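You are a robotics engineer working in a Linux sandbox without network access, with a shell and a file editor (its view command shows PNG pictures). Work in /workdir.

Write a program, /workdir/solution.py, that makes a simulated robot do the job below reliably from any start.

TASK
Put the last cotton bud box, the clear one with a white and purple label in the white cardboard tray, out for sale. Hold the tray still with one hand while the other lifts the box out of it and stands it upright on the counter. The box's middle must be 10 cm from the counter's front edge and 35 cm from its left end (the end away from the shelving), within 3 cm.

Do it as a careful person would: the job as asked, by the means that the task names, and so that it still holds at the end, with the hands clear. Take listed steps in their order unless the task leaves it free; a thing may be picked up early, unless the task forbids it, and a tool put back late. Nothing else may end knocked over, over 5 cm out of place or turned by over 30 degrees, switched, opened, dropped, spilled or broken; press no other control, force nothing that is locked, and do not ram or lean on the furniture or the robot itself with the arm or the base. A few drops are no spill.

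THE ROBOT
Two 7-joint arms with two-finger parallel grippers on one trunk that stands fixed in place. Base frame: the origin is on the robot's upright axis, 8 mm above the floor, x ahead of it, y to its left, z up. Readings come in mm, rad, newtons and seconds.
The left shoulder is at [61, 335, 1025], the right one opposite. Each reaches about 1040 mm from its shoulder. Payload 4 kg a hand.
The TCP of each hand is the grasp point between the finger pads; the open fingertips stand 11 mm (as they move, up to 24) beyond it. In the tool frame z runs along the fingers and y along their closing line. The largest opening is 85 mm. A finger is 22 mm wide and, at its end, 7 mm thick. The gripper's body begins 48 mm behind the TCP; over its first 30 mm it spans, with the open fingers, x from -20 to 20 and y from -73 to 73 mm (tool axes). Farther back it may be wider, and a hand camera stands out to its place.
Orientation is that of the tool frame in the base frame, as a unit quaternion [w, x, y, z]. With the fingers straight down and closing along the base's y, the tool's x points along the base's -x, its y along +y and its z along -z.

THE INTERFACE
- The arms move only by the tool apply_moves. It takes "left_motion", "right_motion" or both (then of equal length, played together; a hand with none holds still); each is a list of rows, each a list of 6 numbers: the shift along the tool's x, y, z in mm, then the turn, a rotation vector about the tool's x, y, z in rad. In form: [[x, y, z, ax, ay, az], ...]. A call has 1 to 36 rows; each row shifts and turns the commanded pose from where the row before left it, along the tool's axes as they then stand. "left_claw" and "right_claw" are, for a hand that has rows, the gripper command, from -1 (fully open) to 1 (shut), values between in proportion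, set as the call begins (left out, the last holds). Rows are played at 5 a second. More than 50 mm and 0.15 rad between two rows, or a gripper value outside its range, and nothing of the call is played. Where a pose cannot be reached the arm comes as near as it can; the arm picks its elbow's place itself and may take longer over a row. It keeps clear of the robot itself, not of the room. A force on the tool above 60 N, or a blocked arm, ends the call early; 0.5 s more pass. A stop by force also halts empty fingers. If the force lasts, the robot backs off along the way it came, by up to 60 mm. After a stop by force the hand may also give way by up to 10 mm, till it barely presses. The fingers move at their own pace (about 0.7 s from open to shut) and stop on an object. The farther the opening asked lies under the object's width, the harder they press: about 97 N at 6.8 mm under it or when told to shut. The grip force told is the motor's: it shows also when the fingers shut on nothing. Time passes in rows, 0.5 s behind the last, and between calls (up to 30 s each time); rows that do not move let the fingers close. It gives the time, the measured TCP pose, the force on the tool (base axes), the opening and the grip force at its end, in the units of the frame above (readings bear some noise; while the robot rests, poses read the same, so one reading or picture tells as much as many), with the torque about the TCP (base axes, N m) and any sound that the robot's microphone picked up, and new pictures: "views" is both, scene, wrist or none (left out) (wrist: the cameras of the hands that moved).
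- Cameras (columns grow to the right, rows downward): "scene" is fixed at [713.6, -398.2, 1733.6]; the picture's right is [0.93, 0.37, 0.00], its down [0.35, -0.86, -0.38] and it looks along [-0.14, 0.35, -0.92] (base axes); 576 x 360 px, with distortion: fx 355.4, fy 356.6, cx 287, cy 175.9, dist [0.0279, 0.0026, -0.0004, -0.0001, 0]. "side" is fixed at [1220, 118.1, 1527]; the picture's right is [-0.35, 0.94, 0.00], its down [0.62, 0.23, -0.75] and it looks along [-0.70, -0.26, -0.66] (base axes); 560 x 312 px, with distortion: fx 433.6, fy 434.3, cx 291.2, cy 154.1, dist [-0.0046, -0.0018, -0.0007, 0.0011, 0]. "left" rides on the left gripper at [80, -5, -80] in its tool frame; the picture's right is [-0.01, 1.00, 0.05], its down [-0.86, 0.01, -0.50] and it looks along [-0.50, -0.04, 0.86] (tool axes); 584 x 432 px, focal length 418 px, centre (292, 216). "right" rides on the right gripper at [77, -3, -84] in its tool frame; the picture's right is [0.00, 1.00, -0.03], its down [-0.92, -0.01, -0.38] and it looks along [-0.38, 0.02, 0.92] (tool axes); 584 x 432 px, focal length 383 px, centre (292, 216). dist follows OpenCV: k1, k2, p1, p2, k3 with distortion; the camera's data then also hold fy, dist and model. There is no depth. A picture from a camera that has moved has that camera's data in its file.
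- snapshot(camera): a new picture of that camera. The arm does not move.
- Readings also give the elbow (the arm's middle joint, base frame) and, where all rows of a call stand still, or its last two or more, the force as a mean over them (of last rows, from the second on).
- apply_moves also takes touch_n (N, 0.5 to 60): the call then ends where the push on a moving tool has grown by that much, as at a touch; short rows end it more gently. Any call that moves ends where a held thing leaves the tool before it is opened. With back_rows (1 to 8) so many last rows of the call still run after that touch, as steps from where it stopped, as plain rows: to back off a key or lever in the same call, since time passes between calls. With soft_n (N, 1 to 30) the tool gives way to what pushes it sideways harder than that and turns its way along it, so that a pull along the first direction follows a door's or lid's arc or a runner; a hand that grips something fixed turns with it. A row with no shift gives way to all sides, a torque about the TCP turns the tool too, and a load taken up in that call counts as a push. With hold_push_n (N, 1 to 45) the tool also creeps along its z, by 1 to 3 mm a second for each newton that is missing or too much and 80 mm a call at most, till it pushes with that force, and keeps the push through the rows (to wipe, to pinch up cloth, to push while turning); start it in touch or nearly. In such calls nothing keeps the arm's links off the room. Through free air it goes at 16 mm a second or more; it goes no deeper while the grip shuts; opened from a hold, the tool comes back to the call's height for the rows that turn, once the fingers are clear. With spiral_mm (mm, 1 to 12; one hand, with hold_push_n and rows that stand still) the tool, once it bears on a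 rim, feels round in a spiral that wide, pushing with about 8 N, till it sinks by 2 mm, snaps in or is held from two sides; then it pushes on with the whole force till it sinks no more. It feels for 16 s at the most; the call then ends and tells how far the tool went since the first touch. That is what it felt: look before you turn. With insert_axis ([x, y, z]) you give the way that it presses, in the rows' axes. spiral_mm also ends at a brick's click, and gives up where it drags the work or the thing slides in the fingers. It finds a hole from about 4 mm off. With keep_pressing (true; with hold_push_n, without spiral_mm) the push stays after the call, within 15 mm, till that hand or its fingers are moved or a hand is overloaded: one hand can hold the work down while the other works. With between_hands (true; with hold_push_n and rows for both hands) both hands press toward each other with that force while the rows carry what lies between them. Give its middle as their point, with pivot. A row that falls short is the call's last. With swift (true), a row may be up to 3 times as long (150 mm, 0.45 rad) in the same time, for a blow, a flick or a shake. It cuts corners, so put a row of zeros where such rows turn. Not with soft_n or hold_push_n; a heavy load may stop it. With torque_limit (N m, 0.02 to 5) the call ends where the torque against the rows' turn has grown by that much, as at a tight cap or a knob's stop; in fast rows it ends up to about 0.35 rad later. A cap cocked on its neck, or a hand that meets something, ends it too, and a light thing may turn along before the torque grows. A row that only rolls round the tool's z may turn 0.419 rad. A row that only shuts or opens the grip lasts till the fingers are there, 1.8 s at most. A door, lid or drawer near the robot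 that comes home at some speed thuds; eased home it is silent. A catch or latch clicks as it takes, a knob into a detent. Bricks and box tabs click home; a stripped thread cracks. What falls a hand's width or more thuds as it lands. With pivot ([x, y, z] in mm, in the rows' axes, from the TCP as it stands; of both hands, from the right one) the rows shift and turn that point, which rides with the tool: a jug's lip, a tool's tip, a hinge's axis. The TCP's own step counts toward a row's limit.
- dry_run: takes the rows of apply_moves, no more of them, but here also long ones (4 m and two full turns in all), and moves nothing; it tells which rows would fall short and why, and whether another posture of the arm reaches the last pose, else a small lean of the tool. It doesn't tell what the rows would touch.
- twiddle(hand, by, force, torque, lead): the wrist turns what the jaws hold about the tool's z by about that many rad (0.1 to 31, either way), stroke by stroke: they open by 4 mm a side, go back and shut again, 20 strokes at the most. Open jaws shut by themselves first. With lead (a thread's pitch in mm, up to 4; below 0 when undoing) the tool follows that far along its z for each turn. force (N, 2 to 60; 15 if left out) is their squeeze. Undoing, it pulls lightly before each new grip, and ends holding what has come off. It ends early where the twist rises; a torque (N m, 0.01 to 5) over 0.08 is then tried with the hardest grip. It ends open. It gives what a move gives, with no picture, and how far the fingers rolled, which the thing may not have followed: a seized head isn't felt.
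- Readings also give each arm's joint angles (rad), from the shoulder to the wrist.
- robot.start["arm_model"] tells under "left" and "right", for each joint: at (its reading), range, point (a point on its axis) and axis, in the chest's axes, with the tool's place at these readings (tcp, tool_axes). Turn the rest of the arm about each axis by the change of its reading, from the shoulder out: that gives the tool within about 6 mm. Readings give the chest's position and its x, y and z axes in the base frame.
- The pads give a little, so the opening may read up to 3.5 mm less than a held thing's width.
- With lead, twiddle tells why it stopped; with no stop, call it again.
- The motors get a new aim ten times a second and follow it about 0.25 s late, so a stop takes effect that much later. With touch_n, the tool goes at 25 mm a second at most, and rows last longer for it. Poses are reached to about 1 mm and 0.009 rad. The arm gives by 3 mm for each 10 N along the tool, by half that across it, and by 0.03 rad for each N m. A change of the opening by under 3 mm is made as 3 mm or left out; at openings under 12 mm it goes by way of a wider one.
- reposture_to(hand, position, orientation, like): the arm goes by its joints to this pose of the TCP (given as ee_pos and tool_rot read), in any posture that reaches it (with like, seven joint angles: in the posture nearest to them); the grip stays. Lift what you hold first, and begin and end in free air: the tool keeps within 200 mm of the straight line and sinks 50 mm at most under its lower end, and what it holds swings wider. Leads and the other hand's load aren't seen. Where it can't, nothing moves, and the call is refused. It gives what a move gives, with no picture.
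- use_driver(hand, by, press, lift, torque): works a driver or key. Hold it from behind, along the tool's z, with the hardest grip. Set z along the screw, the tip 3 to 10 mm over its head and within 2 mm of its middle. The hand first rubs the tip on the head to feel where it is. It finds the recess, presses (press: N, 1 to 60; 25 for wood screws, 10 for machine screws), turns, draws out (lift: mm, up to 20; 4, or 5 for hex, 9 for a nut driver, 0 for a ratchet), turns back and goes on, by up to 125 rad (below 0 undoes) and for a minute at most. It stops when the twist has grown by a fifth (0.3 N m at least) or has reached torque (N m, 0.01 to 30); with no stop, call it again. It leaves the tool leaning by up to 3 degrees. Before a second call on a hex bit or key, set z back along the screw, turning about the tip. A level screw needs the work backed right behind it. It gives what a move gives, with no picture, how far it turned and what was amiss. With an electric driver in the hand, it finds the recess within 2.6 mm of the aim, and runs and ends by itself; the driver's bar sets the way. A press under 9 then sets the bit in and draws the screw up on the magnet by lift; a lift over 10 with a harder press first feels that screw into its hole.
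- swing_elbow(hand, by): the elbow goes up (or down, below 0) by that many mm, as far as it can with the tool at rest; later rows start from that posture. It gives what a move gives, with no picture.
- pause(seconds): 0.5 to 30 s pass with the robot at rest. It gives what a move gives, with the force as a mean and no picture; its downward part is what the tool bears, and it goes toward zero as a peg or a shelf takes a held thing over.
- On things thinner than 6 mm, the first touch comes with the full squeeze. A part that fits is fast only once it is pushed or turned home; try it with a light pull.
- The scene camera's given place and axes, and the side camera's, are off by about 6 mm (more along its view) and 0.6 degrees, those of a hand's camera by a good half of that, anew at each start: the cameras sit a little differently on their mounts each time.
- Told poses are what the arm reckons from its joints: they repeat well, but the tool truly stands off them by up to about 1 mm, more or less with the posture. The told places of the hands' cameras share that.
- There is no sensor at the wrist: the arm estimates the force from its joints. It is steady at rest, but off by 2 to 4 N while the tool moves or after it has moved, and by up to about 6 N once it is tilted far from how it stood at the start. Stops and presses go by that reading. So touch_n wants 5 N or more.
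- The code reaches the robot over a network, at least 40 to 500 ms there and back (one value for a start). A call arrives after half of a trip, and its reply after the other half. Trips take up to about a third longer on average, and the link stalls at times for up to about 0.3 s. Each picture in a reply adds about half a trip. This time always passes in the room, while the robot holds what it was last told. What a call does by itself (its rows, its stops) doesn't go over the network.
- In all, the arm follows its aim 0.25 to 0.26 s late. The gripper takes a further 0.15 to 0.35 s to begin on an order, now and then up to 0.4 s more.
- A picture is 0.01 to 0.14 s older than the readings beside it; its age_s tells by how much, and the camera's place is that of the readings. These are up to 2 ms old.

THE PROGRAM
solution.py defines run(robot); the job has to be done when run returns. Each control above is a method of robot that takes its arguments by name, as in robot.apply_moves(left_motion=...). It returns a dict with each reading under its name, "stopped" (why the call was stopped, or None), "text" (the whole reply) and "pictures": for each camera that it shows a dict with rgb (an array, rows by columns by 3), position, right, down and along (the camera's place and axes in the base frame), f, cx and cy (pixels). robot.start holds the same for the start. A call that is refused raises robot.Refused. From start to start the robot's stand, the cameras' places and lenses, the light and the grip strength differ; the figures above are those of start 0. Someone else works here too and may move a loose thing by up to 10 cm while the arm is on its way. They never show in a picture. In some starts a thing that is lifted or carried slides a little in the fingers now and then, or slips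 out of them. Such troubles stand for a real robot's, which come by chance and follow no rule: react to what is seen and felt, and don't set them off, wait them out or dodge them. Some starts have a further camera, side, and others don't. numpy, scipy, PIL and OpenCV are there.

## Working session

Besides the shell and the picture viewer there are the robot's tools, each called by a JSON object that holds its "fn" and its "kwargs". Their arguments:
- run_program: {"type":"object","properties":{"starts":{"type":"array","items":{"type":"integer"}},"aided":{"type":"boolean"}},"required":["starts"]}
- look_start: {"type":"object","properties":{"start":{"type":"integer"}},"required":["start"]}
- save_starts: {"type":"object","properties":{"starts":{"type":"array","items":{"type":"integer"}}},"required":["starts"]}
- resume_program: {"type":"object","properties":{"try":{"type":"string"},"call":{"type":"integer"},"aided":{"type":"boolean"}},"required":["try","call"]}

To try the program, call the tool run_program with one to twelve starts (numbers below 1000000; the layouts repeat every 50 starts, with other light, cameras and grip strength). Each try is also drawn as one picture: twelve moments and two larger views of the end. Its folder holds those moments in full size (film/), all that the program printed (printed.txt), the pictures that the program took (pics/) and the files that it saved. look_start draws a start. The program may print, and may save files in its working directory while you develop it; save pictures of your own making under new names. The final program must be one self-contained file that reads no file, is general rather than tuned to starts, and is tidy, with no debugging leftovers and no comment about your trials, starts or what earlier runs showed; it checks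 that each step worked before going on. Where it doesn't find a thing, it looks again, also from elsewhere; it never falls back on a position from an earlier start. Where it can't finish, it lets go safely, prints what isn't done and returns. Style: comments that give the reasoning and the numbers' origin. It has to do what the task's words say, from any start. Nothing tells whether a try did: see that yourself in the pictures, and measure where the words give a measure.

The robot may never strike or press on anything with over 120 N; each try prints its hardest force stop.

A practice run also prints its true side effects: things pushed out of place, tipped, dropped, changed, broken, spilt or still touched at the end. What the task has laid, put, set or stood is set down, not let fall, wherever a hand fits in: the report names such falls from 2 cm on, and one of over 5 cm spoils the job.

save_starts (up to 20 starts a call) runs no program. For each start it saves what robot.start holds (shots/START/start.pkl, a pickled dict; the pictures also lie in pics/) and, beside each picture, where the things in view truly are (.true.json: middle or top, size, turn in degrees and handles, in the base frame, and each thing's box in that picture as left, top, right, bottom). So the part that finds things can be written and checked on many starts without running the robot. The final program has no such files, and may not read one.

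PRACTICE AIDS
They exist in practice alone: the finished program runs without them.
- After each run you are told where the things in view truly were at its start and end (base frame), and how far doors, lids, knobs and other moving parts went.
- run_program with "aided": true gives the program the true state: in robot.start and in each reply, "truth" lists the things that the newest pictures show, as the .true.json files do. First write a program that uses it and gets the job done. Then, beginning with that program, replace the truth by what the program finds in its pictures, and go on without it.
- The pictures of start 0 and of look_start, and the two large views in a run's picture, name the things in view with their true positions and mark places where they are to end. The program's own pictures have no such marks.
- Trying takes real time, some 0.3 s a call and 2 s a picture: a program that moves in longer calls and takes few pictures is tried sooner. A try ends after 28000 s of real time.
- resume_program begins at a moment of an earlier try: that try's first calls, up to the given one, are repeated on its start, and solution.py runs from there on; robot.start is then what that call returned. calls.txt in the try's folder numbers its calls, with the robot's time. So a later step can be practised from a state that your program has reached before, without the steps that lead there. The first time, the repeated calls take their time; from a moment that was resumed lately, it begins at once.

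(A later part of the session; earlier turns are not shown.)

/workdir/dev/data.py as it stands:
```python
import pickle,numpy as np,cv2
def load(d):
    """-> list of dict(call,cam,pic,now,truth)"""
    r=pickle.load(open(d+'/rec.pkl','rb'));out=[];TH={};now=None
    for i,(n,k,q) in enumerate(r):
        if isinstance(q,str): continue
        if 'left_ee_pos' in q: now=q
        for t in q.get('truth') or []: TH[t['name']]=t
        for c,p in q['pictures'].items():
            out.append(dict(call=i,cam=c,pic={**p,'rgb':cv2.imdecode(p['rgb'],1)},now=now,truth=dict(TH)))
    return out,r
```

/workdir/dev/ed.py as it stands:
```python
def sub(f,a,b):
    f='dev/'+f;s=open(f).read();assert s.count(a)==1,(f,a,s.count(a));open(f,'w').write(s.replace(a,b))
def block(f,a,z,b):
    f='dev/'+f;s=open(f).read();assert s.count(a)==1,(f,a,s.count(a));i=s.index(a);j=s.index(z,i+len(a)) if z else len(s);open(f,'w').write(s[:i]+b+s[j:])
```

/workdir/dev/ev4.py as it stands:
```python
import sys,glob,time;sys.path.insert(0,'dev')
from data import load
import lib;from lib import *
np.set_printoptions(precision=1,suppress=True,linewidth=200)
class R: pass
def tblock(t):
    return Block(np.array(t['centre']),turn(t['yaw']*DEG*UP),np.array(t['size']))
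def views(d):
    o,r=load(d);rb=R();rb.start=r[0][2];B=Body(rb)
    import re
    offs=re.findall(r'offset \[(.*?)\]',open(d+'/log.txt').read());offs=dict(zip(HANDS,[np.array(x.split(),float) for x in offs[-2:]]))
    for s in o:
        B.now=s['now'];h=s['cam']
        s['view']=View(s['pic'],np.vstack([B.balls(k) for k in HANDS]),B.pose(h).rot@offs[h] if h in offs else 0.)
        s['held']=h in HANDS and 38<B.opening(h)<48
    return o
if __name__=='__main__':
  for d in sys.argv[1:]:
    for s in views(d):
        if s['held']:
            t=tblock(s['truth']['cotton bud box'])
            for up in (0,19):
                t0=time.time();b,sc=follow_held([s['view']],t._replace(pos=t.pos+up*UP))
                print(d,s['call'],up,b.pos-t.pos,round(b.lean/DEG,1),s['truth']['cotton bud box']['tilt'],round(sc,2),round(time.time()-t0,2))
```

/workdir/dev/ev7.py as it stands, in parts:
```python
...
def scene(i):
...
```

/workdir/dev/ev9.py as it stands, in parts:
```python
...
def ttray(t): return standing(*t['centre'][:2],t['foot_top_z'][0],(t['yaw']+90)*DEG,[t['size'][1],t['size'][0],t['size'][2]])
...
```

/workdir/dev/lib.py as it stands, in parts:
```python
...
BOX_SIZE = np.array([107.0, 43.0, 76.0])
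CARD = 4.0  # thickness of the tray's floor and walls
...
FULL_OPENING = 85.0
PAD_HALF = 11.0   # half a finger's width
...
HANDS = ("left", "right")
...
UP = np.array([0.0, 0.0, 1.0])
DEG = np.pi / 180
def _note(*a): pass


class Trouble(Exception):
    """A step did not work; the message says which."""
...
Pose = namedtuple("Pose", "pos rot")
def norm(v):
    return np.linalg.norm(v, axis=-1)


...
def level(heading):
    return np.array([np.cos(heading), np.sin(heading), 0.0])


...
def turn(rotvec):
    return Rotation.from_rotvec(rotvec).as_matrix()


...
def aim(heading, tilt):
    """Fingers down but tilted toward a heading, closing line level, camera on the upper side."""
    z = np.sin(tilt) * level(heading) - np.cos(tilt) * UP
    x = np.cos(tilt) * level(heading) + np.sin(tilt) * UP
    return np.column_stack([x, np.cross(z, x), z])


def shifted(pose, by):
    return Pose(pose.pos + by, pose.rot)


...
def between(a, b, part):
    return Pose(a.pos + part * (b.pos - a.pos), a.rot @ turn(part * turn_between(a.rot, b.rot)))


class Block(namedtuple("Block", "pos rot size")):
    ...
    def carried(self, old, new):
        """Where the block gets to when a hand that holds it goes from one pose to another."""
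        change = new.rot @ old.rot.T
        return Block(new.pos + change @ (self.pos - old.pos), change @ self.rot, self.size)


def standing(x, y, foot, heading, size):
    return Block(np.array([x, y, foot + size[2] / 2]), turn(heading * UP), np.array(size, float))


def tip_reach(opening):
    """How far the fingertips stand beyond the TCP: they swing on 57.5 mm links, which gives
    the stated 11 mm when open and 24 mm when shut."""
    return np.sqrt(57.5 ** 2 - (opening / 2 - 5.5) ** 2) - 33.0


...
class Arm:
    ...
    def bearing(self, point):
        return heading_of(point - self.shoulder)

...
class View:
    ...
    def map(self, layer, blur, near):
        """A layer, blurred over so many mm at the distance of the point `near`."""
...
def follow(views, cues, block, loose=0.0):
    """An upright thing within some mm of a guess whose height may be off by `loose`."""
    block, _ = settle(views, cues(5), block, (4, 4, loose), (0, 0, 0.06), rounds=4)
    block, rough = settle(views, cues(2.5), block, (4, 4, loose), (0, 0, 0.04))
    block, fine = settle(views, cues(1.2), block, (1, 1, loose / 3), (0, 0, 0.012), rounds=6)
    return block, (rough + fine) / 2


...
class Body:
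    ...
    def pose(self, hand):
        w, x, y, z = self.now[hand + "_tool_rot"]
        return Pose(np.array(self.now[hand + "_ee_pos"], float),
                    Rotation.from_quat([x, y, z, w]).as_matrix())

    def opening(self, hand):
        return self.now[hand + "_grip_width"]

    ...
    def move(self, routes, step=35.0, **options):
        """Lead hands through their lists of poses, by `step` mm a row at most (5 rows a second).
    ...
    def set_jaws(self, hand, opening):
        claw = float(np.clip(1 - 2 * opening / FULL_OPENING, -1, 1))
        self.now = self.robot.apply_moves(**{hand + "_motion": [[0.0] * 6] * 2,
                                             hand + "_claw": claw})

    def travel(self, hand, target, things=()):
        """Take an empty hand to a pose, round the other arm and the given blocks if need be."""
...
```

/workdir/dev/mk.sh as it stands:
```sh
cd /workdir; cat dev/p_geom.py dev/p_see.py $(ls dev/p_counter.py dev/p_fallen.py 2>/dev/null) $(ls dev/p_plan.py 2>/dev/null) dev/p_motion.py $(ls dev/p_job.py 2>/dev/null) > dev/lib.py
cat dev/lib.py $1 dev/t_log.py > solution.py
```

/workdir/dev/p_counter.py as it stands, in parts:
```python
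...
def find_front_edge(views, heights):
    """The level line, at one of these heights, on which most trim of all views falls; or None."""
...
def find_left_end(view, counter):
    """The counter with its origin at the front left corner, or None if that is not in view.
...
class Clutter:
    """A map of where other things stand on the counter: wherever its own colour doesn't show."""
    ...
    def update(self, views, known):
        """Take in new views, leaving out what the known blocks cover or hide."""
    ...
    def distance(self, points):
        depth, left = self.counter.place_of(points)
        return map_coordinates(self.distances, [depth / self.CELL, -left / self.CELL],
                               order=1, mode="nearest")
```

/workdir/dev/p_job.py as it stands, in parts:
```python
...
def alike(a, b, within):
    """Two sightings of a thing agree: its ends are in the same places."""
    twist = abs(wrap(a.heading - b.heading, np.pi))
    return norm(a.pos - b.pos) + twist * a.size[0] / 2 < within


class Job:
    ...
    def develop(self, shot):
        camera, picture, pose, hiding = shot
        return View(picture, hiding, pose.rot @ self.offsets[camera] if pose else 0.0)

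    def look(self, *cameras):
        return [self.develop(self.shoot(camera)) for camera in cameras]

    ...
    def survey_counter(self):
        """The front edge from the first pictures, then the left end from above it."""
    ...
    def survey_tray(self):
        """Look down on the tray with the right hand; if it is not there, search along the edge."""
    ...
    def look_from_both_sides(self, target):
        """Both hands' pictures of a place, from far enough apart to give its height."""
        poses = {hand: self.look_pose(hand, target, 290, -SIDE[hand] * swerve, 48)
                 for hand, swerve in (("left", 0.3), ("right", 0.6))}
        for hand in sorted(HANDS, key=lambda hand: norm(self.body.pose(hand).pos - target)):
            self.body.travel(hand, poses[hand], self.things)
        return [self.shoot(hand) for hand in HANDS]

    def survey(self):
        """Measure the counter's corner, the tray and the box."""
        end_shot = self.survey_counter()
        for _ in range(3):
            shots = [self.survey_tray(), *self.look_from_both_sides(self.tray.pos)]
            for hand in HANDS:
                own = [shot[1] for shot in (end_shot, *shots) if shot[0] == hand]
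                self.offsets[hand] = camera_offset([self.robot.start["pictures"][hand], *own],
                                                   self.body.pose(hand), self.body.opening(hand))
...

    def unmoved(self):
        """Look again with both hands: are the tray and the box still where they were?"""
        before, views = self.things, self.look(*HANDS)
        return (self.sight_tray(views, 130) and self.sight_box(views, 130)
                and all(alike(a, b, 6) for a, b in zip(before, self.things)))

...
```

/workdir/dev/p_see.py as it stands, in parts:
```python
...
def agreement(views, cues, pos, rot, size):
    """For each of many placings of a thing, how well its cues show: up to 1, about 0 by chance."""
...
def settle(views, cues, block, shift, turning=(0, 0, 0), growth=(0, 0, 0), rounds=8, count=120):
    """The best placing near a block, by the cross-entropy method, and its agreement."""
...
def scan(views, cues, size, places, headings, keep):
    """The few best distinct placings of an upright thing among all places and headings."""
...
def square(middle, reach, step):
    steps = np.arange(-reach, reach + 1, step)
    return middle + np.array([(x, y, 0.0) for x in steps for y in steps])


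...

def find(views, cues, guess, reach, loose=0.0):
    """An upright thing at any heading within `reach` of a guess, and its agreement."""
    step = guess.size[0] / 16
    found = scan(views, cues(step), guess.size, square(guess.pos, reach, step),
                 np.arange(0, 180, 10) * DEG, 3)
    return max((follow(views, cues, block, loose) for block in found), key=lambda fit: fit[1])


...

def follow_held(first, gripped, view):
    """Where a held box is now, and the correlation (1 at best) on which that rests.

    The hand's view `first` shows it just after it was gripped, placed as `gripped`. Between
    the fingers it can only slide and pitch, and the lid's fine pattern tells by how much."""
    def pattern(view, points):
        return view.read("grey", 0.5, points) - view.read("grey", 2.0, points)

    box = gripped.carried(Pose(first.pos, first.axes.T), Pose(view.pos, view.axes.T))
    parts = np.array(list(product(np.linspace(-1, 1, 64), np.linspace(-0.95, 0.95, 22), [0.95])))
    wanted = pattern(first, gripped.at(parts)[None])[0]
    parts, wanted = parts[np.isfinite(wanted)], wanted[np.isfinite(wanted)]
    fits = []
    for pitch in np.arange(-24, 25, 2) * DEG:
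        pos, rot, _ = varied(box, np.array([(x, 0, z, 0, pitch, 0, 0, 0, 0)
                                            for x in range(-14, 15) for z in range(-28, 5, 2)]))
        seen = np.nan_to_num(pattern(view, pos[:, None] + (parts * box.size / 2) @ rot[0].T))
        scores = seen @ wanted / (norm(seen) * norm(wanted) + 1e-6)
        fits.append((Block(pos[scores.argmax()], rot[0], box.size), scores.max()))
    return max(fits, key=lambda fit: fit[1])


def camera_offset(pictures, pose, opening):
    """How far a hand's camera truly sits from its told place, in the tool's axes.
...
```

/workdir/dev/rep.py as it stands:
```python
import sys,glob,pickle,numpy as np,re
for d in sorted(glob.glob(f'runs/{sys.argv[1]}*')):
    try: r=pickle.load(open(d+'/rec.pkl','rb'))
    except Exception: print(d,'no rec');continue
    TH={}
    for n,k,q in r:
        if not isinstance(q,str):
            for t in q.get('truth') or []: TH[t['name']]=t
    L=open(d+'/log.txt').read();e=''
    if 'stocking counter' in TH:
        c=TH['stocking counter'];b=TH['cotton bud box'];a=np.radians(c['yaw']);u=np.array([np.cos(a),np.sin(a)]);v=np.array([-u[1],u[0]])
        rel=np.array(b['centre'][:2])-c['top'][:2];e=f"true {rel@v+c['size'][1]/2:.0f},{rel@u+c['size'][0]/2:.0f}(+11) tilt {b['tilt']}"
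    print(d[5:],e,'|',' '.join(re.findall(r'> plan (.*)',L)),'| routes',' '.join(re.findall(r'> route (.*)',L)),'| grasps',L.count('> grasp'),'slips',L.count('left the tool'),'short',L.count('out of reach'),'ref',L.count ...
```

```bash
cd /workdir; cat > dev/ev10.py <<'E'
import sys,os;sys.path.insert(0,'dev');os.environ['OMP_NUM_THREADS']='1'
from ev9 import *
def two(d):
    o=views(d);S=[s for s in o if s['cam'] in HANDS and s['call']>4 and not s['held']][3:11];R=[];rng=np.random.default_rng(1)
    for s in S:
        T=ttray(s['truth']['display tray']);B=tblock(s['truth']['cotton bud box']);row=[]
        if norm(T.pos-B.pos)>100 or norm(s['view'].pos-B.pos)>400: continue
        for t,c in ((T,tray_cues),(B,lid_cues)):
            a,sc=follow([s['view']],c,t)
            fl=[]
            for k in range(5):
                g=t._replace(pos=t.pos+level(rng.uniform(0,7))*rng.uniform(20,90));f,fs=follow([s['view']],c,g)
                fl.append(fs if norm(f.pos-t.pos)>8 else 0)
            row+=[100*sc,norm(a.pos-t.pos),100*max(fl)]
        R.append(row)
    return R
if __name__=='__main__':
    with Pool(2) as P: R=np.array(sum(P.map(two,sorted(glob.glob('runs/009*')+glob.glob('runs/010*')),1),[]))
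    print(len(R));print(np.percentile(R,[0,2,5,10,25,50,75,90,95,98,100],axis=0))
E
python dev/ev10.py; python - <<'E'
import json,glob
S=set()
for f in glob.glob('/workdir/shots/*/pics/*scene.true.json'):
    th={t['name']:t for t in json.load(open(f))['things']}
    S.add((tuple(th['cotton bud box']['size']),tuple(th['display tray']['size'])))
print(sorted(S))
E
```

```text
95
[[31.7  0.4 13.9 16.8  0.1  8.1]
 [33.   0.4 17.5 22.1  0.2 11.2]
 [36.6  0.6 21.6 26.8  0.4 12.5]
 [40.9  0.7 22.8 32.   0.5 14.4]
 [46.   1.  28.9 42.9  0.8 18.5]
 [50.1  1.7 31.8 47.   1.3 22.6]
 [55.2  2.6 37.1 50.5  2.7 26.8]
 [61.   3.5 39.7 53.   3.4 29.2]
 [64.2  4.2 40.8 54.   3.8 32.6]
 [69.   5.4 43.9 56.7  7.4 33.9]
 [69.2 13.4 50.2 57.5 19.8 36.6]]
[((105.0, 42.0, 74.0), (125.0, 186.0, 34.0)), ((105.0, 42.0, 74.0), (126.0, 186.0, 34.0)), ((105.0, 42.0, 75.0), (126.0, 187.0, 34.0)), ((107.0, 43.0, 76.0), (127.0, 188.0, 35.0)), ((107.0, 43.0, 76.0), (127.0, 189.0, 35.0)), ((107.0, 43.0, 76.0), (127.0, 191.0, 35.0)), ((107.0, 43.0, 76.0), (128.0, 189.0, 35.0)), ((107.0, 43.0, 76.0), (128.0, 190.0, 35.0)), ((107.0, 43.0, 76.0), (128.0, 191.0, 35.0)), ((107.0, 43.0, 76.0), (129.0, 188.0, 35.0)), ((107.0, 43.0, 76.0), (129.0, 189.0, 35.0)), ((107.0, 43.0, 76.0), (129.0, 190.0, 35.0)), ((107.0, 43.0, 76.0), (129.0, 191.0, 35.0)), ((109.0, 44.0, 77.0), (130.0, 192.0, 36.0)), ((109.0, 44.0, 77.0), (130.0, 193.0, 36.0)), ((109.0, 44.0, 77.0), (130.0, 194.0, 36.0)), ((109.0, 44.0, 77.0), (131.0, 193.0, 36.0)), ((109.0, 44.0, 78.0), (131.0, 194.0, 36.0))]
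```

```bash
cd /workdir; python - <<'E'
import sys;sys.path.insert(0,'dev')
from ed import *
block('p_see.py','def find(views','def follow_held','''def surest(fits):
    return max(fits, key=lambda fit: fit[1])


def find(views, cues, guess, reach, loose=0.0):
    """An upright thing at any heading within `reach` of a guess, and its agreement."""
    step = guess.size[0] / 16
    found = scan(views, cues(step), guess.size, square(guess.pos, reach, step),
                 np.arange(0, 180, 10) * DEG, 3)
    return surest(follow(views, cues, block, loose) for block in (guess, *found))


def measure(views, cues, block, loose):
    """An upright thing's size as well. Its height can be `loose` only with views from two sides."""
    block, _ = settle(views, cues(2.5), block, (3, 3, loose), (0, 0, 0.02), 0.02 * block.size, 14, 200)
    return settle(views, cues(1.2), block, (1, 1, loose / 3), (0, 0, 0.01), 0.015 * block.size, 14, 200)[0]


''')
sub('p_see.py','''scores.max()))
    return max(fits, key=lambda fit: fit[1])''','''scores.max()))
    return surest(fits)''')
sub('p_counter.py','max(fits, key=lambda fit: fit[1])','surest(fits)')
block('p_job.py','    def survey(self):','    def unmoved','''    def survey_things(self, earlier):
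        """Measure the tray and the box in three views, of which the first is from above."""
        for _ in range(3):
            shots = [self.survey_tray(), *self.look_from_both_sides(self.tray.pos)]
            for hand in HANDS:
                own = [shot[1] for shot in (earlier, *shots) if shot[0] == hand]
                self.offsets[hand] = camera_offset([self.robot.start["pictures"][hand], *own],
                                                   self.body.pose(hand), self.body.opening(hand))
            views = [self.develop(shot) for shot in shots]
            tray = measure(views, tray_cues, self.tray, 6)
            guess = standing(*tray.pos[:2], tray.foot + CARD, tray.heading, BOX_SIZE)
            box = measure(views, lid_cues, find(views, lid_cues, guess, 130, 4)[0], 6)
            # A thing that was moved between the pictures does not fit them all.
            fits = [(thing, *follow([view], cues, thing)) for view in views
                    for thing, cues in ((tray, tray_cues), (box, lid_cues))]
            _note("things", tray.pos, tray.size, box.pos, box.size, np.array([100 * f[2] for f in fits]))
            if all(score > 0.22 and alike(thing, fit, 12) for thing, fit, score in fits):
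                height = box.top - tray.foot - CARD
                self.tray = tray
                self.box = standing(*box.pos[:2], tray.foot + CARD, box.heading, [*box.size[:2], height])
                return views
        raise Trouble("the tray and the box did not show alike in all pictures")

    def feel_height(self):
        """The counter's height, by touching it with the left fingertips where the box is to stand."""
        body, seen = self.body, self.counter.height
        rot = aim(body.arms["left"].bearing(self.goal), 35 * DEG)
        below = tip_reach(FULL_OPENING) * abs(rot[2, 2]) + PAD_HALF * abs(rot[2, 0])
        touching = Pose(self.goal + below * UP, rot)
        if not body.travel("left", shifted(touching, 100 * UP), self.things):
            return seen
        body.move({"left": [shifted(touching, 22 * UP)]}, 20)
        body.move({"left": [shifted(touching, -14 * UP)]}, 2, touch_n=7)
        felt = body.pose("left").pos[2] - below
        touched = body.now["stopped"]
        body.move({"left": [shifted(touching, 130 * UP)]})
        _note("felt", felt, seen)
        # The cameras are good to about 5 mm; a stop much farther off was not the counter.
        return felt if touched and abs(felt - seen) < 12 else seen

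    def find_corner(self, views, height):
        """The first view shows the left end; all of them show the front edge."""
        edge = find_front_edge(views, [height])
        counter = edge and find_left_end(views[0], edge)
        if not counter:
            raise Trouble("the counter's corner was not found")
        self.counter = counter

    def survey(self):
        """Measure the counter's corner, the tray and the box."""
        end_shot = self.survey_counter()
        views = self.survey_things(end_shot)
        above, views = views[0], [self.develop(end_shot), *views]
        self.find_corner(views, self.tray.foot)
        self.find_corner(views, self.feel_height())
        # What the cameras saw too high they also saw too small, so both are measured once more.
        rise = (self.counter.height - self.tray.foot) * UP
        tray, box = (measure([above], cues, thing._replace(pos=thing.pos + rise), 0)
                     for thing, cues in ((self.tray, tray_cues), (self.box, lid_cues)))
        self.tray, self.box = (standing(*new.pos[:2], old.foot + rise[2], new.heading, [*new.size[:2], old.size[2]])
                               for new, old in ((tray, self.tray), (box, self.box)))
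        _note("corner", self.counter.origin, "tray", self.tray.pos, self.tray.size, "box", self.box.pos, self.box.size)
        self.clutter = Clutter(self.counter)
        self.clutter.update(views + self.look("scene"), self.things)

    def sight_box(self, views, reach):
        """Update the place of the box if the views show it upright near where it was."""
        box, score = find(views, lid_cues, self.box, reach, 1.5)
        _note("sight box", box.pos, box.heading / DEG, 100 * score)
        if score > 0.3:
            self.box = box
        return score > 0.3

    def sight_tray(self, views, reach):
        tray, score = find(views, tray_cues, self.tray, reach)
        _note("sight tray", tray.pos, tray.heading / DEG, 100 * score)
        if score > 0.2:
            self.tray = tray
        return score > 0.2

''')
sub('p_job.py','alike(a, b, 6)','alike(a, b, 10)')
E
cat > dev/x_drop.py <<'E'


# dev only: let the box go on purpose
_MODES = {(784,-210):('rim',10),(696,-166):('rim',-15),(796,-90):('rim',15),(717,-134):('roll',55),(739,-45):('roll',-55),(738,-120):('rim',38),(736,-115):('inroll',50),(729,-36):('rim',-40)}
_carry = Job.carry
def _drop(self, hand, route, step, **o):
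    key = min(_MODES, key=lambda k: norm(np.array(k) - self.tray.pos[:2])); mode, v = _MODES[key]
    if len(route) < 4 or getattr(self, 'dropped', 0): return _carry(self, hand, route, step, **o)
    self.dropped = 1; start = self.body.pose(hand); stops = [start, *route]
    fine = [between(a, b, p) for a, b in zip(stops, stops[1:]) for p in np.linspace(0, 1, 12)[1:]]
    lim = v if mode == 'rim' else 130 if mode == 'roll' else -100
    n = next(i for i, p in enumerate(fine) if self.tray._replace(size=self.tray.size + [0, 0, 900]).distance(self.box.carried(start, p).pos) > lim)
    _carry(self, hand, fine[:n + 1], step)
    if mode != 'rim':
        p = self.body.pose(hand)
        _carry(self, hand, [Pose(p.pos + 15 * UP, turn(v * DEG * self.box.rot[:, 0] * np.sign(self.box.rot[1, 0])) @ p.rot)], 20)
    self.body.set_jaws(hand, 85)
    return False
Job.carry = _drop
E
sh dev/mk.sh dev/x_drop.py
```

```text
(no output)
```

{"fn": "run_program", "kwargs": {"starts": [0,1,12,7,18,22,25,23], "aided": true}}

```text
start 0: the program ran to its end; ended at 159 s after 80 calls; force stops 0; side effects: shelf buds tipped; picture: runs/011_start0/film.png
truly, at the start (base frame, mm): display tray middle [784.0, -210.0, 809.0], turned -20.0 degrees; cotton bud box middle [784.0, -210.0, 834.0], turned -110.0 degrees; stocking counter top [1029.0, -233.0, 792.0], turned -91.0 degrees
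truly, at the end (base frame, mm): display tray middle [784.0, -209.0, 809.0], turned -20.0 degrees; cotton bud box middle [863.0, -71.0, 813.0], turned -54.0 degrees; stocking counter top [1029.0, -233.0, 792.0], turned -91.0 degrees; labeller trigger middle [1008.0, -51.0, 812.0], turned to -0.0 degrees (shut 0.0, open 15.0); labeller units dial middle [1023.0, 27.0, 839.0], turned to 0.0 degrees (shut 0.0, open 270.0); labeller tens dial middle [1015.0, 67.0, 839.0], turned to 60.0 degrees (shut 0.0, open 270.0); labels drawer middle [855.0, -107.0, 649.0], slid to 0.0 (shut 0.0, open 380.0); labeller hundreds dial middle [1007.0, 106.0, 839.0], turned to 30.0 degrees (shut 0.0, open 270.0); price labeller middle [1036.0, 10.0, 812.0], turned -78.0 degrees; counter scale tare button middle [966.0, 180.0, 812.0], slid to -0.0 (shut 0.0, open 2.0); price label roll middle [1078.0, 47.0, 810.0], turned -78.0 degrees
truly, parts that move: counter scale tare button slides from 0 (shut) to 2 (open) mm: -0 at the start, -0 to -0 on the way, -0 at the end; labeller trigger turns from 0 (shut) to 15 (open) degrees: -0 at the start, -0 to -0 on the way, -0 at the end; labels drawer slides from 0 (shut) to 380 (open) mm: 0 at the start, 0 to 0 on the way, 0 at the end; labeller units dial turns from 0 (shut) to 270 (open) degrees: 0 at the start, 0 to 0 on the way, 0 at the end; labeller tens dial turns from 0 (shut) to 270 (open) degrees: 60 at the start, 60 to 60 on the way, 60 at the end; labeller hundreds dial turns from 0 (shut) to 270 (open) degrees: 30 at the start, 30 to 30 on the way, 30 at the end; print button slides from 0 (shut) to 3 (open) mm: -0 at the start, -0 to -0 on the way, -0 at the end; testers drawer slides from 0 (shut) to 380 (open) mm: 0 at the start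, 0 to 0 on the way, 0 at the end
Not done: the box does not stand in its place, because the box was lost from sight.

start 1: the program ran to its end; ended at 119 s after 61 calls; force stops 0; side effects: shelf buds tipped; shelf buds was dropped, not set down; cotton bud box was let fall 6 cm into its place; picture: runs/011_start1/film.png
truly, at the start (base frame, mm): display tray middle [696.0, -166.0, 809.0], turned -11.0 degrees; cotton bud box middle [696.0, -166.0, 833.0], turned -101.0 degrees; stocking counter top [927.0, -201.0, 792.0], turned -92.0 degrees
truly, at the end (base frame, mm): display tray middle [695.0, -166.0, 809.0], turned -12.0 degrees; cotton bud box middle [690.0, -175.0, 817.0], turned -103.0 degrees; stocking counter top [927.0, -201.0, 792.0], turned -92.0 degrees; labels drawer middle [756.0, -76.0, 652.0], slid to 0.0 (shut 0.0, open 373.0); labeller trigger middle [907.0, -26.0, 812.0], turned to -0.0 degrees (shut 0.0, open 15.0); labeller units dial middle [920.0, 51.0, 838.0], turned to 0.0 degrees (shut 0.0, open 270.0); labeller tens dial middle [911.0, 89.0, 838.0], turned to 60.0 degrees (shut 0.0, open 270.0); price labeller middle [933.0, 34.0, 812.0], turned -76.0 degrees; labeller hundreds dial middle [901.0, 127.0, 838.0], turned to 30.0 degrees (shut 0.0, open 270.0); counter scale tare button middle [860.0, 207.0, 810.0], slid to -0.0 (shut 0.0, open 2.0); price label roll middle [973.0, 72.0, 809.0], turned -76.0 degrees; sponge middle [838.0, -581.0, 808.0]
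truly, parts that move: counter scale tare button slides from 0 (shut) to 2 (open) mm: -0 at the start, -0 to -0 on the way, -0 at the end; labeller trigger turns from 0 (shut) to 15 (open) degrees: -0 at the start, -0 to -0 on the way, -0 at the end; labels drawer slides from 0 (shut) to 373 (open) mm: 0 at the start, 0 to 0 on the way, 0 at the end; labeller units dial turns from 0 (shut) to 270 (open) degrees: 0 at the start, 0 to 0 on the way, 0 at the end; labeller tens dial turns from 0 (shut) to 270 (open) degrees: 60 at the start, 60 to 60 on the way, 60 at the end; labeller hundreds dial turns from 0 (shut) to 270 (open) degrees: 30 at the start, 30 to 30 on the way, 30 at the end; print button slides from 0 (shut) to 3 (open) mm: -0 at the start, -0 to -0 on the way, -0 at the end; clear button slides from 0 (shut) to 3 (open) mm: -0 at the start, -0 to -0 on the way, -0 at the end
Not done: the box does not stand in its place, because the box was lost from sight.

start 12: the program ran to its end; ended at 115 s after 60 calls; force stops 0; side effects: none; picture: runs/011_start12/film.png
truly, at the start (base frame, mm): display tray middle [797.0, -91.0, 809.0], turned 19.0 degrees; cotton bud box middle [797.0, -91.0, 834.0], turned -71.0 degrees; stocking counter top [1044.0, -97.0, 792.0], turned -83.0 degrees
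truly, at the end (base frame, mm): display tray middle [796.0, -91.0, 809.0], turned 19.0 degrees; cotton bud box middle [735.0, 211.0, 830.0], turned -64.0 degrees; stocking counter top [1044.0, -97.0, 792.0], turned -83.0 degrees; face cream carton middle [895.0, 510.0, 847.0], turned -73.0 degrees; counter scale tare button middle [924.0, 303.0, 812.0], slid to -0.0 (shut 0.0, open 2.0)
truly, parts that move: counter scale tare button slides from 0 (shut) to 2 (open) mm: -0 at the start, -0 to -0 on the way, -0 at the end; labeller hundreds dial turns from 0 (shut) to 270 (open) degrees: 30 at the start, 30 to 30 on the way, 30 at the end; labeller trigger turns from 0 (shut) to 15 (open) degrees: -0 at the start, -0 to -0 on the way, -0 at the end; labels drawer slides from 0 (shut) to 383 (open) mm: 0 at the start, 0 to 0 on the way, 0 at the end; labeller units dial turns from 0 (shut) to 270 (open) degrees: 0 at the start, 0 to 0 on the way, 0 at the end; labeller tens dial turns from 0 (shut) to 270 (open) degrees: 60 at the start, 60 to 60 on the way, 60 at the end; testers drawer slides from 0 (shut) to 383 (open) mm: 71.9 at the start, 71.9 to 71.9 on the way, 71.9 at the end; counter cupboard door turns from 0 (shut) to 115 (open) degrees: 7.5 at the start, 7.5 to 7.5 on the way, 7.5 at the end
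The box stands 100 mm from the front edge and 351 mm from the left end.

start 7: the program ran to its end; ended at 124 s after 60 calls; force stops 0; side effects: none; picture: runs/011_start7/film.png
truly, at the start (base frame, mm): display tray middle [717.0, -134.0, 792.0], turned 3.0 degrees; cotton bud box middle [717.0, -134.0, 816.0], turned -87.0 degrees; stocking counter top [966.0, -156.0, 775.0], turned -86.0 degrees
truly, at the end (base frame, mm): display tray middle [718.0, -134.0, 792.0], turned 3.0 degrees; cotton bud box middle [683.0, 149.0, 812.0], turned -85.0 degrees; stocking counter top [966.0, -156.0, 775.0], turned -86.0 degrees; face cream carton middle [846.0, 451.0, 829.0], turned -76.0 degrees
truly, parts that move: counter scale tare button slides from 0 (shut) to 2 (open) mm: -0 at the start, -0 to -0 on the way, -0 at the end; labeller hundreds dial turns from 0 (shut) to 270 (open) degrees: 30 at the start, 30 to 30 on the way, 30 at the end; labeller trigger turns from 0 (shut) to 15 (open) degrees: -0 at the start, -0 to -0 on the way, -0 at the end; labels drawer slides from 0 (shut) to 374 (open) mm: 0 at the start, 0 to 0 on the way, 0 at the end; labeller units dial turns from 0 (shut) to 270 (open) degrees: 0 at the start, 0 to 0 on the way, 0 at the end; labeller tens dial turns from 0 (shut) to 270 (open) degrees: 60 at the start, 60 to 60 on the way, 60 at the end; testers drawer slides from 0 (shut) to 374 (open) mm: 51.4 at the start, 51.4 to 51.4 on the way, 51.4 at the end; counter cupboard door turns from 0 (shut) to 115 (open) degrees: 0 at the start, 0 to 0 on the way, 0 at the end
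The box stands 100 mm from the front edge and 351 mm from the left end.

start 18: the program ran to its end; ended at 124 s after 62 calls; force stops 0; side effects: none; picture: runs/011_start18/film.png
truly, at the start (base frame, mm): display tray middle [739.0, -45.0, 822.0], turned 15.0 degrees; cotton bud box middle [739.0, -45.0, 847.0], turned -75.0 degrees; stocking counter top [994.0, -46.0, 805.0], turned -85.0 degrees
truly, at the end (base frame, mm): display tray middle [740.0, -45.0, 822.0], turned 15.0 degrees; cotton bud box middle [696.0, 270.0, 843.0], turned -119.0 degrees; stocking counter top [994.0, -46.0, 805.0], turned -85.0 degrees; counter scale tare button middle [876.0, 358.0, 824.0], slid to -0.0 (shut 0.0, open 2.0); face cream carton middle [857.0, 567.0, 860.0], turned -75.0 degrees
truly, parts that move: counter scale tare button slides from 0 (shut) to 2 (open) mm: -0 at the start, -0 to -0 on the way, -0 at the end; labeller hundreds dial turns from 0 (shut) to 270 (open) degrees: 30 at the start, 30 to 30 on the way, 30 at the end; labeller tens dial turns from 0 (shut) to 270 (open) degrees: 60 at the start, 60 to 60 on the way, 60 at the end; labeller trigger turns from 0 (shut) to 15 (open) degrees: -0 at the start, -0 to -0 on the way, -0 at the end; labels drawer slides from 0 (shut) to 381 (open) mm: 0 at the start, 0 to 0 on the way, 0 at the end; labeller units dial turns from 0 (shut) to 270 (open) degrees: 0 at the start, 0 to 0 on the way, 0 at the end; counter cupboard door turns from 0 (shut) to 115 (open) degrees: 13.2 at the start, 13.2 to 13.2 on the way, 13.2 at the end; print button slides from 0 (shut) to 3 (open) mm: -0 at the start, -0 to -0 on the way, -0 at the end
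The box stands 100 mm from the front edge and 350 mm from the left end.

start 22: the program ran to its end; ended at 121 s after 67 calls; force stops 0; side effects: none; picture: runs/011_start22/film.png
truly, at the start (base frame, mm): display tray middle [738.0, -120.0, 814.0], turned 12.0 degrees; cotton bud box middle [738.0, -120.0, 839.0], turned -78.0 degrees; stocking counter top [989.0, -128.0, 797.0], turned -87.0 degrees
truly, at the end (base frame, mm): display tray middle [738.0, -120.0, 814.0], turned 12.0 degrees; cotton bud box middle [708.0, 197.0, 835.0], turned -47.0 degrees; stocking counter top [989.0, -128.0, 797.0], turned -87.0 degrees; face cream carton middle [883.0, 489.0, 852.0], turned -77.0 degrees; counter scale tare button middle [902.0, 276.0, 815.0], slid to -0.0 (shut 0.0, open 2.0); sponge middle [885.0, -477.0, 813.0]
truly, parts that move: counter scale tare button slides from 0 (shut) to 2 (open) mm: -0 at the start, -0 to -0 on the way, -0 at the end; labeller trigger turns from 0 (shut) to 15 (open) degrees: -0 at the start, -0 to -0 on the way, -0 at the end; labels drawer slides from 0 (shut) to 383 (open) mm: 28.7 at the start, 28.7 to 28.7 on the way, 28.7 at the end; labeller units dial turns from 0 (shut) to 270 (open) degrees: 0 at the start, 0 to 0 on the way, 0 at the end; labeller tens dial turns from 0 (shut) to 270 (open) degrees: 60 at the start, 60 to 60 on the way, 60 at the end; labeller hundreds dial turns from 0 (shut) to 270 (open) degrees: 30 at the start, 30 to 30 on the way, 30 at the end; counter cupboard door turns from 0 (shut) to 115 (open) degrees: 0 at the start, 0 to 0 on the way, 0 at the end; print button slides from 0 (shut) to 3 (open) mm: -0 at the start, -0 to -0 on the way, -0 at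 the end
The box stands 106 mm from the front edge and 356 mm from the left end.

start 25: the program ran to its end; ended at 141 s after 62 calls; force stops 0; side effects: none; picture: runs/011_start25/film.png
truly, at the start (base frame, mm): display tray middle [736.0, -115.0, 809.0], turned 14.0 degrees; cotton bud box middle [736.0, -115.0, 833.0], turned -76.0 degrees; stocking counter top [988.0, -111.0, 792.0], turned -84.0 degrees
truly, at the end (base frame, mm): display tray middle [735.0, -115.0, 809.0], turned 14.0 degrees; cotton bud box middle [690.0, 181.0, 829.0], turned -62.0 degrees; stocking counter top [988.0, -111.0, 792.0], turned -84.0 degrees; face cream carton middle [841.0, 491.0, 846.0], turned -74.0 degrees; counter scale tare button middle [864.0, 287.0, 811.0], slid to -0.0 (shut 0.0, open 2.0)
truly, parts that move: counter scale tare button slides from 0 (shut) to 2 (open) mm: -0 at the start, -0 to -0 on the way, -0 at the end; labeller trigger turns from 0 (shut) to 15 (open) degrees: -0 at the start, -0 to -0 on the way, -0 at the end; labels drawer slides from 0 (shut) to 374 (open) mm: 0 at the start, 0 to 0 on the way, 0 at the end; labeller units dial turns from 0 (shut) to 270 (open) degrees: 0 at the start, 0 to 0 on the way, 0 at the end; labeller tens dial turns from 0 (shut) to 270 (open) degrees: 60 at the start, 60 to 60 on the way, 60 at the end; labeller hundreds dial turns from 0 (shut) to 270 (open) degrees: 30 at the start, 30 to 30 on the way, 30 at the end; counter cupboard door turns from 0 (shut) to 115 (open) degrees: 0 at the start, 0 to 0 on the way, 0 at the end; long front case flap turns from 0 (shut) to 190 (open) degrees: 122.2 at the start, 122.2 to 122.2 on the way, 122.2 at the end
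The box stands 99 mm from the front edge and 351 mm from the left end.

start 23: the program ran to its end; ended at 117 s after 57 calls; force stops 0; side effects: none; picture: runs/011_start23/film.png
truly, at the start (base frame, mm): display tray middle [729.0, -36.0, 821.0], turned 11.0 degrees; cotton bud box middle [729.0, -36.0, 846.0], turned -79.0 degrees; stocking counter top [974.0, -45.0, 804.0], turned -84.0 degrees
truly, at the end (base frame, mm): display tray middle [729.0, -36.0, 821.0], turned 11.0 degrees; cotton bud box middle [671.0, 268.0, 842.0], turned -63.0 degrees; stocking counter top [974.0, -45.0, 804.0], turned -84.0 degrees; labeller hundreds dial middle [873.0, 262.0, 851.0], turned to 30.0 degrees (shut 0.0, open 270.0); counter scale tare button middle [865.0, 360.0, 825.0], slid to -0.0 (shut 0.0, open 2.0); labeller tens dial middle [895.0, 229.0, 851.0], turned to 60.0 degrees (shut 0.0, open 270.0); face cream carton middle [836.0, 565.0, 859.0], turned -74.0 degrees; sponge middle [919.0, -383.0, 820.0]; labeller units dial middle [917.0, 195.0, 851.0], turned to 0.0 degrees (shut 0.0, open 270.0); price labeller middle [936.0, 184.0, 824.0], turned -57.0 degrees
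truly, parts that move: labeller hundreds dial turns from 0 (shut) to 270 (open) degrees: 30 at the start, 30 to 30 on the way, 30 at the end; counter scale tare button slides from 0 (shut) to 2 (open) mm: -0 at the start, -0 to -0 on the way, -0 at the end; labeller tens dial turns from 0 (shut) to 270 (open) degrees: 60 at the start, 60 to 60 on the way, 60 at the end; labeller units dial turns from 0 (shut) to 270 (open) degrees: 0 at the start, 0 to 0 on the way, 0 at the end; labeller trigger turns from 0 (shut) to 15 (open) degrees: -0 at the start, -0 to -0 on the way, -0 at the end; labels drawer slides from 0 (shut) to 383 (open) mm: 0 at the start, 0 to 0 on the way, 0 at the end; testers drawer slides from 0 (shut) to 383 (open) mm: 75.7 at the start, 75.7 to 75.7 on the way, 75.7 at the end; print button slides from 0 (shut) to 3 (open) mm: -0 at the start, -0 to -0 on the way, -0 at the end
The box stands 101 mm from the front edge and 350 mm from the left end.
```

```bash
cd /workdir; sh dev/mk.sh; python dev/rep.py 011; grep -h "> felt\|> corner" runs/011*/log.txt
```

```text
011_start0 true 196,517(+11) tilt 90 | right 97.8 0.0 55.0 left 24.4 0.0 0.0 | routes 3.2 | grasps 1 slips 0 short 0 ref 0 | Not done: the box does not stand in its place, because the box was lost from sight.
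011_start1 true 121,646(+11) tilt 90 | left 44.8 7.0 0.0 | routes 2.7 3.5 0.8 | grasps 3 slips 0 short 0 ref 0 | Not done: the box does not stand in its place, because the box was lost from sight.
011_start12 true 99,338(+11) tilt 0 | left 23.9 0.0 0.0 | routes 1.8 0.0 | grasps 2 slips 0 short 0 ref 0 | 100  351 
011_start18 true 97,338(+11) tilt 0 | left 35.7 0.0 0.0 | routes 18.3 19.3 | grasps 2 slips 1 short 0 ref 0 | 100  350 
011_start22 true 104,342(+11) tilt 0 | left 15.7 0.0 0.0 | routes 1.2 0.0 0.0 | grasps 3 slips 0 short 0 ref 0 | 106  356 
011_start23 true 99,338(+11) tilt 0 | left 17.6 0.0 0.0 | routes 1.1 0.0 | grasps 2 slips 0 short 0 ref 0 | 101  350 
011_start25 true 93,344(+11) tilt 0 | left 20.2 0.0 0.0 | routes 1.2 2.7 | grasps 2 slips 0 short 1 ref 0 | 99  351 
011_start7 true 98,341(+11) tilt 0 | left 19.9 0.0 0.0 | routes 1.1 0.8 | grasps 2 slips 0 short 0 ref 0 | 100  351 
   > felt 791.8 787.0
   > corner [675.8 460.7 791.8] tray [ 784.8 -211.2  809.3] [189.8 129.1  35. ] box [ 784.1 -210.8  835.1] [106.8  44.3  78.7]
   > felt 791.6 793.0
   > corner [587.8 487.1 791.6] tray [ 695.7 -164.3  809.1] [186.8 125.2  35.1] box [ 695.9 -164.6  832.6] [105.9  43.8  74.1]
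   > felt 791.2 789.7
   > corner [594.4 548.1 791.2] tray [796.8 -90.9 808.6] [189.2 127.6  34.8] box [796.2 -91.2 833.7] [107.4  44.4  77.2]
   > felt 804.7 804.6
   > corner [561.  607.2 804.7] tray [739.4 -43.6 822.2] [190.5 126.3  35.1] box [739.4 -43.8 846.8] [107.3  43.9  76.2]
   > felt 797.1 796.0
   > corner [584.5 548.2 797.1] tray [ 740.  -119.2  814.5] [191.7 128.5  34.8] box [ 739.5 -118.9  839.8] [107.4  44.1  77.4]
   > felt 804.5 800.8
   > corner [535.3 607.2 804.5] tray [728.3 -36.8 821.9] [190.9 126.6  34.8] box [728.  -36.8 847.2] [107.   44.3  77.4]
   > felt 791.6 790.4
   > corner [551.4 517.9 791.6] tray [ 735.7 -115.3  809. ] [186.9 125.6  34.9] box [ 735.4 -115.5  833.6] [105.4  43.4  76.1]
   > felt 774.9 772.7
   > corner [558.6 491.3 774.9] tray [ 717.2 -134.7  792.4] [185.7 125.3  35. ] box [ 717.1 -134.4  816.4] [105.2  42.8  75.1]
```

```bash
cd /workdir; for s in 0 1 12 7 18 22 25 23; do echo == $s; n=$(grep -n "in hand" runs/011_start$s/log.txt | head -1 | cut -d: -f1); tail -n +$n runs/011_start$s/log.txt | grep "##  box\|sight box\|grasp\|stopped" | sed 's/apply_moves//; s/_motion//; s/F\[[^]]*\]//; s/\.0\([],]\)/\1/g; s/!! stopped in row \([0-9]*\) ([a-z]* hand): \(.\{25\}\)[^#]*/STOP \2 /; s/## tray[^#]*//' | head -14 | cut -c1-170; done
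```

```text
== 0
61 t=126.9  left=7 | l [782.4, -92.5, 918.6]  w42.8 g71.6 ##  box ([781, -91, 882], -63, 1)
62 t=128.6  left=2 left_claw=-1.0 | l [782.4, -92.8, 918.7]  w85.2 g0.0 ##  box ([863, -71, 814], -54, 90)
63 t=129.7  left=2 left_claw=-1.0 | l [782.4, -92.8, 918.6]  w85.2 g0.0 ##  box ([863, -71, 813], -54, 90)
   > sight box [834.7 -66.8 831.8] 135.4 24.2
   > sight box [ 651.7 -157.1  831.4] 89.0 18.7
== 1
40 t=81.6  left=4 | l [645.5, -170.6, 909.5]  w42.2 g41.2 ##  box ([646, -169, 874], -100, 3)
41 t=83.4  left=2 left_claw=-1.0 | l [645.3, -170.1, 910]  w84.7 g0.0 ##  box ([692, -177, 817], -100, 90)
   > sight box [ 645.8 -183.8  829.6] 79.0 30.3
   > grasp left 11.5 0.0 45.0
   > sight box [ 645.  -185.6  829.3] 78.2 28.8
51 t=98.5  right=2 right_claw=0.34 | r [742, -241, 833.1]  w28.1 g0.0 ##  box ([690, -175, 817], -103, 90)
   > sight box [ 697.3 -163.9  820.6] 77.3 21.4
== 12
34 t=73.2  left=9 | l [774.6, 20.1, 913.4]  w42.8 g40.0 ##  box ([774, 19, 882], -61, 1)
35 t=75.2  left=2 left_claw=-1.0 | l [774.8, 20.5, 912.6]  w85.1 g0.1 ##  box ([778, 39, 852], -62, 28)
36 t=76.4  left=2 left_claw=-1.0 | l [774.9, 20.5, 912.6]  w85.1 g0.1 ##  box ([779, 39, 852], -62, 28)
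37 t=77.4  left=1 | l [773.4, 21.4, 921.8]  w85.1 g0.0 ##  box ([779, 40, 852], -62, 28)
   > sight box [775.4  56.4 832.5] 121.7 30.5
39 t=79.3  left=2 | l [775.8, 55.8, 919.6]  w85.1 g0.0 ##  box ([779, 40, 851], -62, 27)
   > sight box [776.7  54.2 833.2] 116.4 32.8
   > grasp left 7.5 0.0 37.0
41 t=83.5  left=13 touch_n=8 | l [777, 54.7, 864.7]  w85.1 g0.2 ##  box ([779, 41, 851], -62, 27)
42 t=85.5  left=2 left_claw=0.05 | l [776.6, 54.7, 865.3]  w42.8 g16.2 ##  box ([782, 43, 851], -63, 29)
45 t=89.4  left=5 | l [776.7, 54.2, 907.9]  w42.8 g40.3 ##  box ([782, 43, 894], -63, 29)
46 t=None snapshot camera=left ##  box ([782, 43, 893], -63, 29)
47 t=93.2  left=9 | l [736, 213.1, 877.7]  w42.8 g39.7 ##  box ([741, 201, 860], -64, 28)
49 t=95.4  left=2 | l [735.3, 213.7, 876]  w42.8 g40.1 ##  box ([741, 201, 858], -64, 32)
== 7
34 t=77.1  left=15 | l [688.3, 90.9, 877.6]  w42.2 g24.7 ##  box ([688, 92, 842], -67, 0)
35 t=79.6  left=8 | l [688.2, 90.9, 892.9]  w42.2 g24.5 ##  box ([661, 80, 872], -67, 55)
36 t=81.3  left=2 left_claw=-1.0 | l [688.4, 91, 892.5]  w84.7 g0.0 ##  box ([628, 106, 812], -65, 0)
   > sight box [630.5 106.6 816.2] 114.9 38.6
   > sight box [627.4 105.1 812.4] 114.5 52.0
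   > grasp left 0.0 0.0 22.0
43 t=93.2  left=2 left_claw=0.09 | l [627.2, 104.8, 836.7]  w42.2 g18.9 ##  box ([627, 105, 812], -65, 0)
46 t=96.0  left=2 | l [627.6, 105.2, 851.4]  w42.2 g18.6 ##  box ([628, 105, 827], -65, 0)
48 t=100.0  left=7 | l [682.6, 149, 851.7]  w42.2 g18.4 ##  box ([683, 149, 827], -85, 0)
49 t=None snapshot camera=left ##  box ([683, 149, 828], -85, 0)
50 t=104.2  left=12 touch_n=6 | l [683, 148.2, 836.8]  w42.2 g24.4 STOP the force on the tool cha ##  box ([683, 149, 812], -85, 0)
   > sight box [682.6 148.5 812.8] 94.7 55.0
== 18
36 t=81.2  left=15 | l [725.6, 181.1, 905.3]  w34.3 g0.5 STOP the held thing left the t ##  box ([738, 160, 843], -59, 2)
37 t=83.5  left=8 | l [726.1, 181, 921]  w34.3 g0.1 ##  box ([750, 167, 848], -59, 20)
38 t=85.3  left=2 left_claw=-1.0 | l [726.2, 180.6, 919.8]  w85.0 g0.1 ##  box ([742, 162, 845], -59, 8)
40 t=87.0  left=1 | l [724.3, 181.8, 934.9]  w85.0 g0.2 ##  box ([737, 159, 843], -59, 0)
   > sight box [737.8 158.5 843.9] 120.9 40.4
   > sight box [738.9 158.4 843.2] 120.9 56.8
   > grasp left 0.0 0.0 22.0
48 t=97.4  left=2 | l [738.7, 158.3, 882.2]  w43.3 g24.9 ##  box ([737, 159, 858], -59, 0)
50 t=101.0  left=12 | l [694.4, 269.7, 882.2]  w43.3 g24.9 ##  box ([695, 271, 857], -120, 1)
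52 t=104.3  left=12 touch_n=6 | l [694.9, 269, 867.6]  w42.9 g25.1 STOP the force on the tool cha ##  box ([696, 270, 843], -119, 0)
   > sight box [694.4 268.7 843.7] 60.8 58.2
== 22
34 t=70.3  left=10 | l [723.2, 20.5, 918.9]  w43.2 g26.8 ##  box ([723, 21, 887], -68, 0)
35 t=72.0  left=2 left_claw=-1.0 | l [723.1, 19.6, 918.9]  w85.1 g0.1 ##  box ([712, 33, 851], -53, 21)
37 t=74.0  left=1 | l [722.6, 21.2, 928.6]  w85.1 g0.1 ##  box ([712, 33, 851], -52, 21)
   > sight box [703.2  42.3 841.6] 127.4 37.4
   > sight box [704.4  44.6 846.7] 126.4 37.7
   > grasp left 4.0 0.0 30.0
41 t=79.4  left=10 touch_n=8 | l [704.2, 45, 875.4]  w85.1 g0.0 ##  box ([712, 34, 851], -52, 20)
45 t=84.4  left=4 | l [704, 45.5, 913.1]  w36.0 g1.7 ##  box ([710, 33, 852], -53, 20)
46 t=86.2  left=2 left_claw=-1.0 | l [704.6, 45.2, 910.4]  w85.1 g0.1 ##  box ([713, 35, 851], -50, 19)
   > sight box [714.2  47.  836.4] 132.2 41.1
   > grasp left 0.0 0.0 22.0
49 t=91.6  left=14 touch_n=8 | l [713.9, 47.3, 861.4]  w85.1 g0.2 ##  box ([713, 36, 851], -50, 18)
50 t=93.2  left=2 left_claw=0.06 | l [714.2, 46.8, 861.1]  w43.6 g20.6 ##  box ([719, 40, 835], -46, 0)
53 t=96.4  left=5 | l [713.7, 46.6, 906.9]  w43.6 g27.7 ##  box ([719, 40, 881], -46, 0)
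== 25
34 t=84.0  left=1 | l [738.5, -116.7, 910.8]  w42.5 g21.1 ##  box ([738, -115, 877], -75, 0)
35 t=86.2  left=7 | l [737.2, -116.4, 917]  w42.5 g20.5 !! left hand out of reach, approached as far as the arm can: row 4 (row 4: joint 4 at its end (1 is at the shoulde
36 t=88.0  left=2 left_claw=-1.0 | l [737.3, -116.4, 917.5]  w85.3 g0.0 ##  box ([725, -122, 833], -71, 0)
   > sight box [ 726.  -120.7  834.3] 109.1 48.9
   > sight box [ 725.  -122.6  830.5] 109.3 51.0
   > grasp left 7.5 0.0 37.0
43 t=103.6  left=2 left_claw=0.07 | l [723.9, -124.4, 862.8]  w42.5 g5.8 ##  box ([724, -123, 833], -71, 0)
46 t=107.7  left=5 | l [723.7, -124.4, 907.8]  w42.5 g20.7 ##  box ([723, -122, 878], -71, 0)
48 t=113.7  left=19 | l [690.9, 182.2, 876.6]  w42.5 g21.5 ##  box ([695, 175, 829], -61, 0)
49 t=None snapshot camera=left ##  box ([696, 175, 829], -61, 0)
50 t=116.9  left=2 | l [684.2, 190.4, 886.1]  w42.5 g20.1 ##  box ([689, 181, 829], -62, 0)
51 t=118.6  left=9 touch_n=6 | l [684.4, 190.3, 886]  w42.5 g20.4 STOP the force on the tool cha ##  box ([690, 181, 829], -62, 0)
   > sight box [689.3 180.2 828.7] 118.2 51.9
== 23
33 t=73.3  left=6 | l [718.2, 23.8, 925.4]  w42.9 g23.3 ##  box ([718, 23, 891], -59, 0)
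34 t=75.3  left=2 left_claw=-1.0 | l [718, 23, 925.4]  w85.1 g0.0 ##  box ([735, -16, 846], -62, 0)
   > sight box [734.4 -15.3 844.5] 117.5 56.5
   > sight box [734.6 -15.6 844. ] 117.5 49.1
   > grasp left 7.5 0.0 37.0
41 t=85.8  left=2 left_claw=0.05 | l [734.8, -15.6, 875.9]  w42.9 g26.7 ##  box ([734, -16, 846], -62, 0)
43 t=88.0  left=5 | l [734.5, -15.6, 921.6]  w42.9 g26.3 ##  box ([734, -16, 892], -62, 0)
45 t=93.0  left=16 | l [670.3, 268.4, 889.6]  w42.9 g25.8 ##  box ([670, 268, 860], -63, 0)
46 t=None snapshot camera=left ##  box ([671, 269, 860], -63, 0)
47 t=97.5  left=12 touch_n=6 | l [670.9, 268.3, 871.7]  w42.9 g26.3 STOP the force on the tool cha ##  box ([671, 268, 842], -63, 0)
   > sight box [670.4 268.8 841.6] 117.0 56.1
```

```bash
cd /workdir; python - <<'E'
import sys;sys.path.insert(0,'dev')
from data import load
import numpy as np,cv2
ims=[]
for s in (0,1):
    o,_=load(f'runs/011_start{s}');H=[x for x in o if x['truth']['cotton bud box']['tilt']>80]
    print([(x['call'],x['cam']) for x in H],H[-1]['truth']['cotton bud box'])
    ims.append(np.hstack([x['pic']['rgb'][...,::-1] for x in (H[0],*H[-2:])]))
cv2.imwrite('dev/sheet.png',np.vstack(ims))
E
```

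```text
[(65, 'left'), (75, 'left'), (76, 'right'), (79, 'left'), (80, 'right')] {'name': 'cotton bud box', 'centre': [863.0, -71.0, 813.0], 'size': [107.0, 43.0, 76.0], 'yaw': -54.0, 'tilt': 90, 'foot_top_z': [792.0, 835.0]}
[(44, 'left'), (50, 'left'), (60, 'left'), (61, 'right')] {'name': 'cotton bud box', 'centre': [690.0, -175.0, 817.0], 'size': [105.0, 42.0, 75.0], 'yaw': -103.0, 'tilt': 90, 'foot_top_z': [796.0, 838.0]}
```

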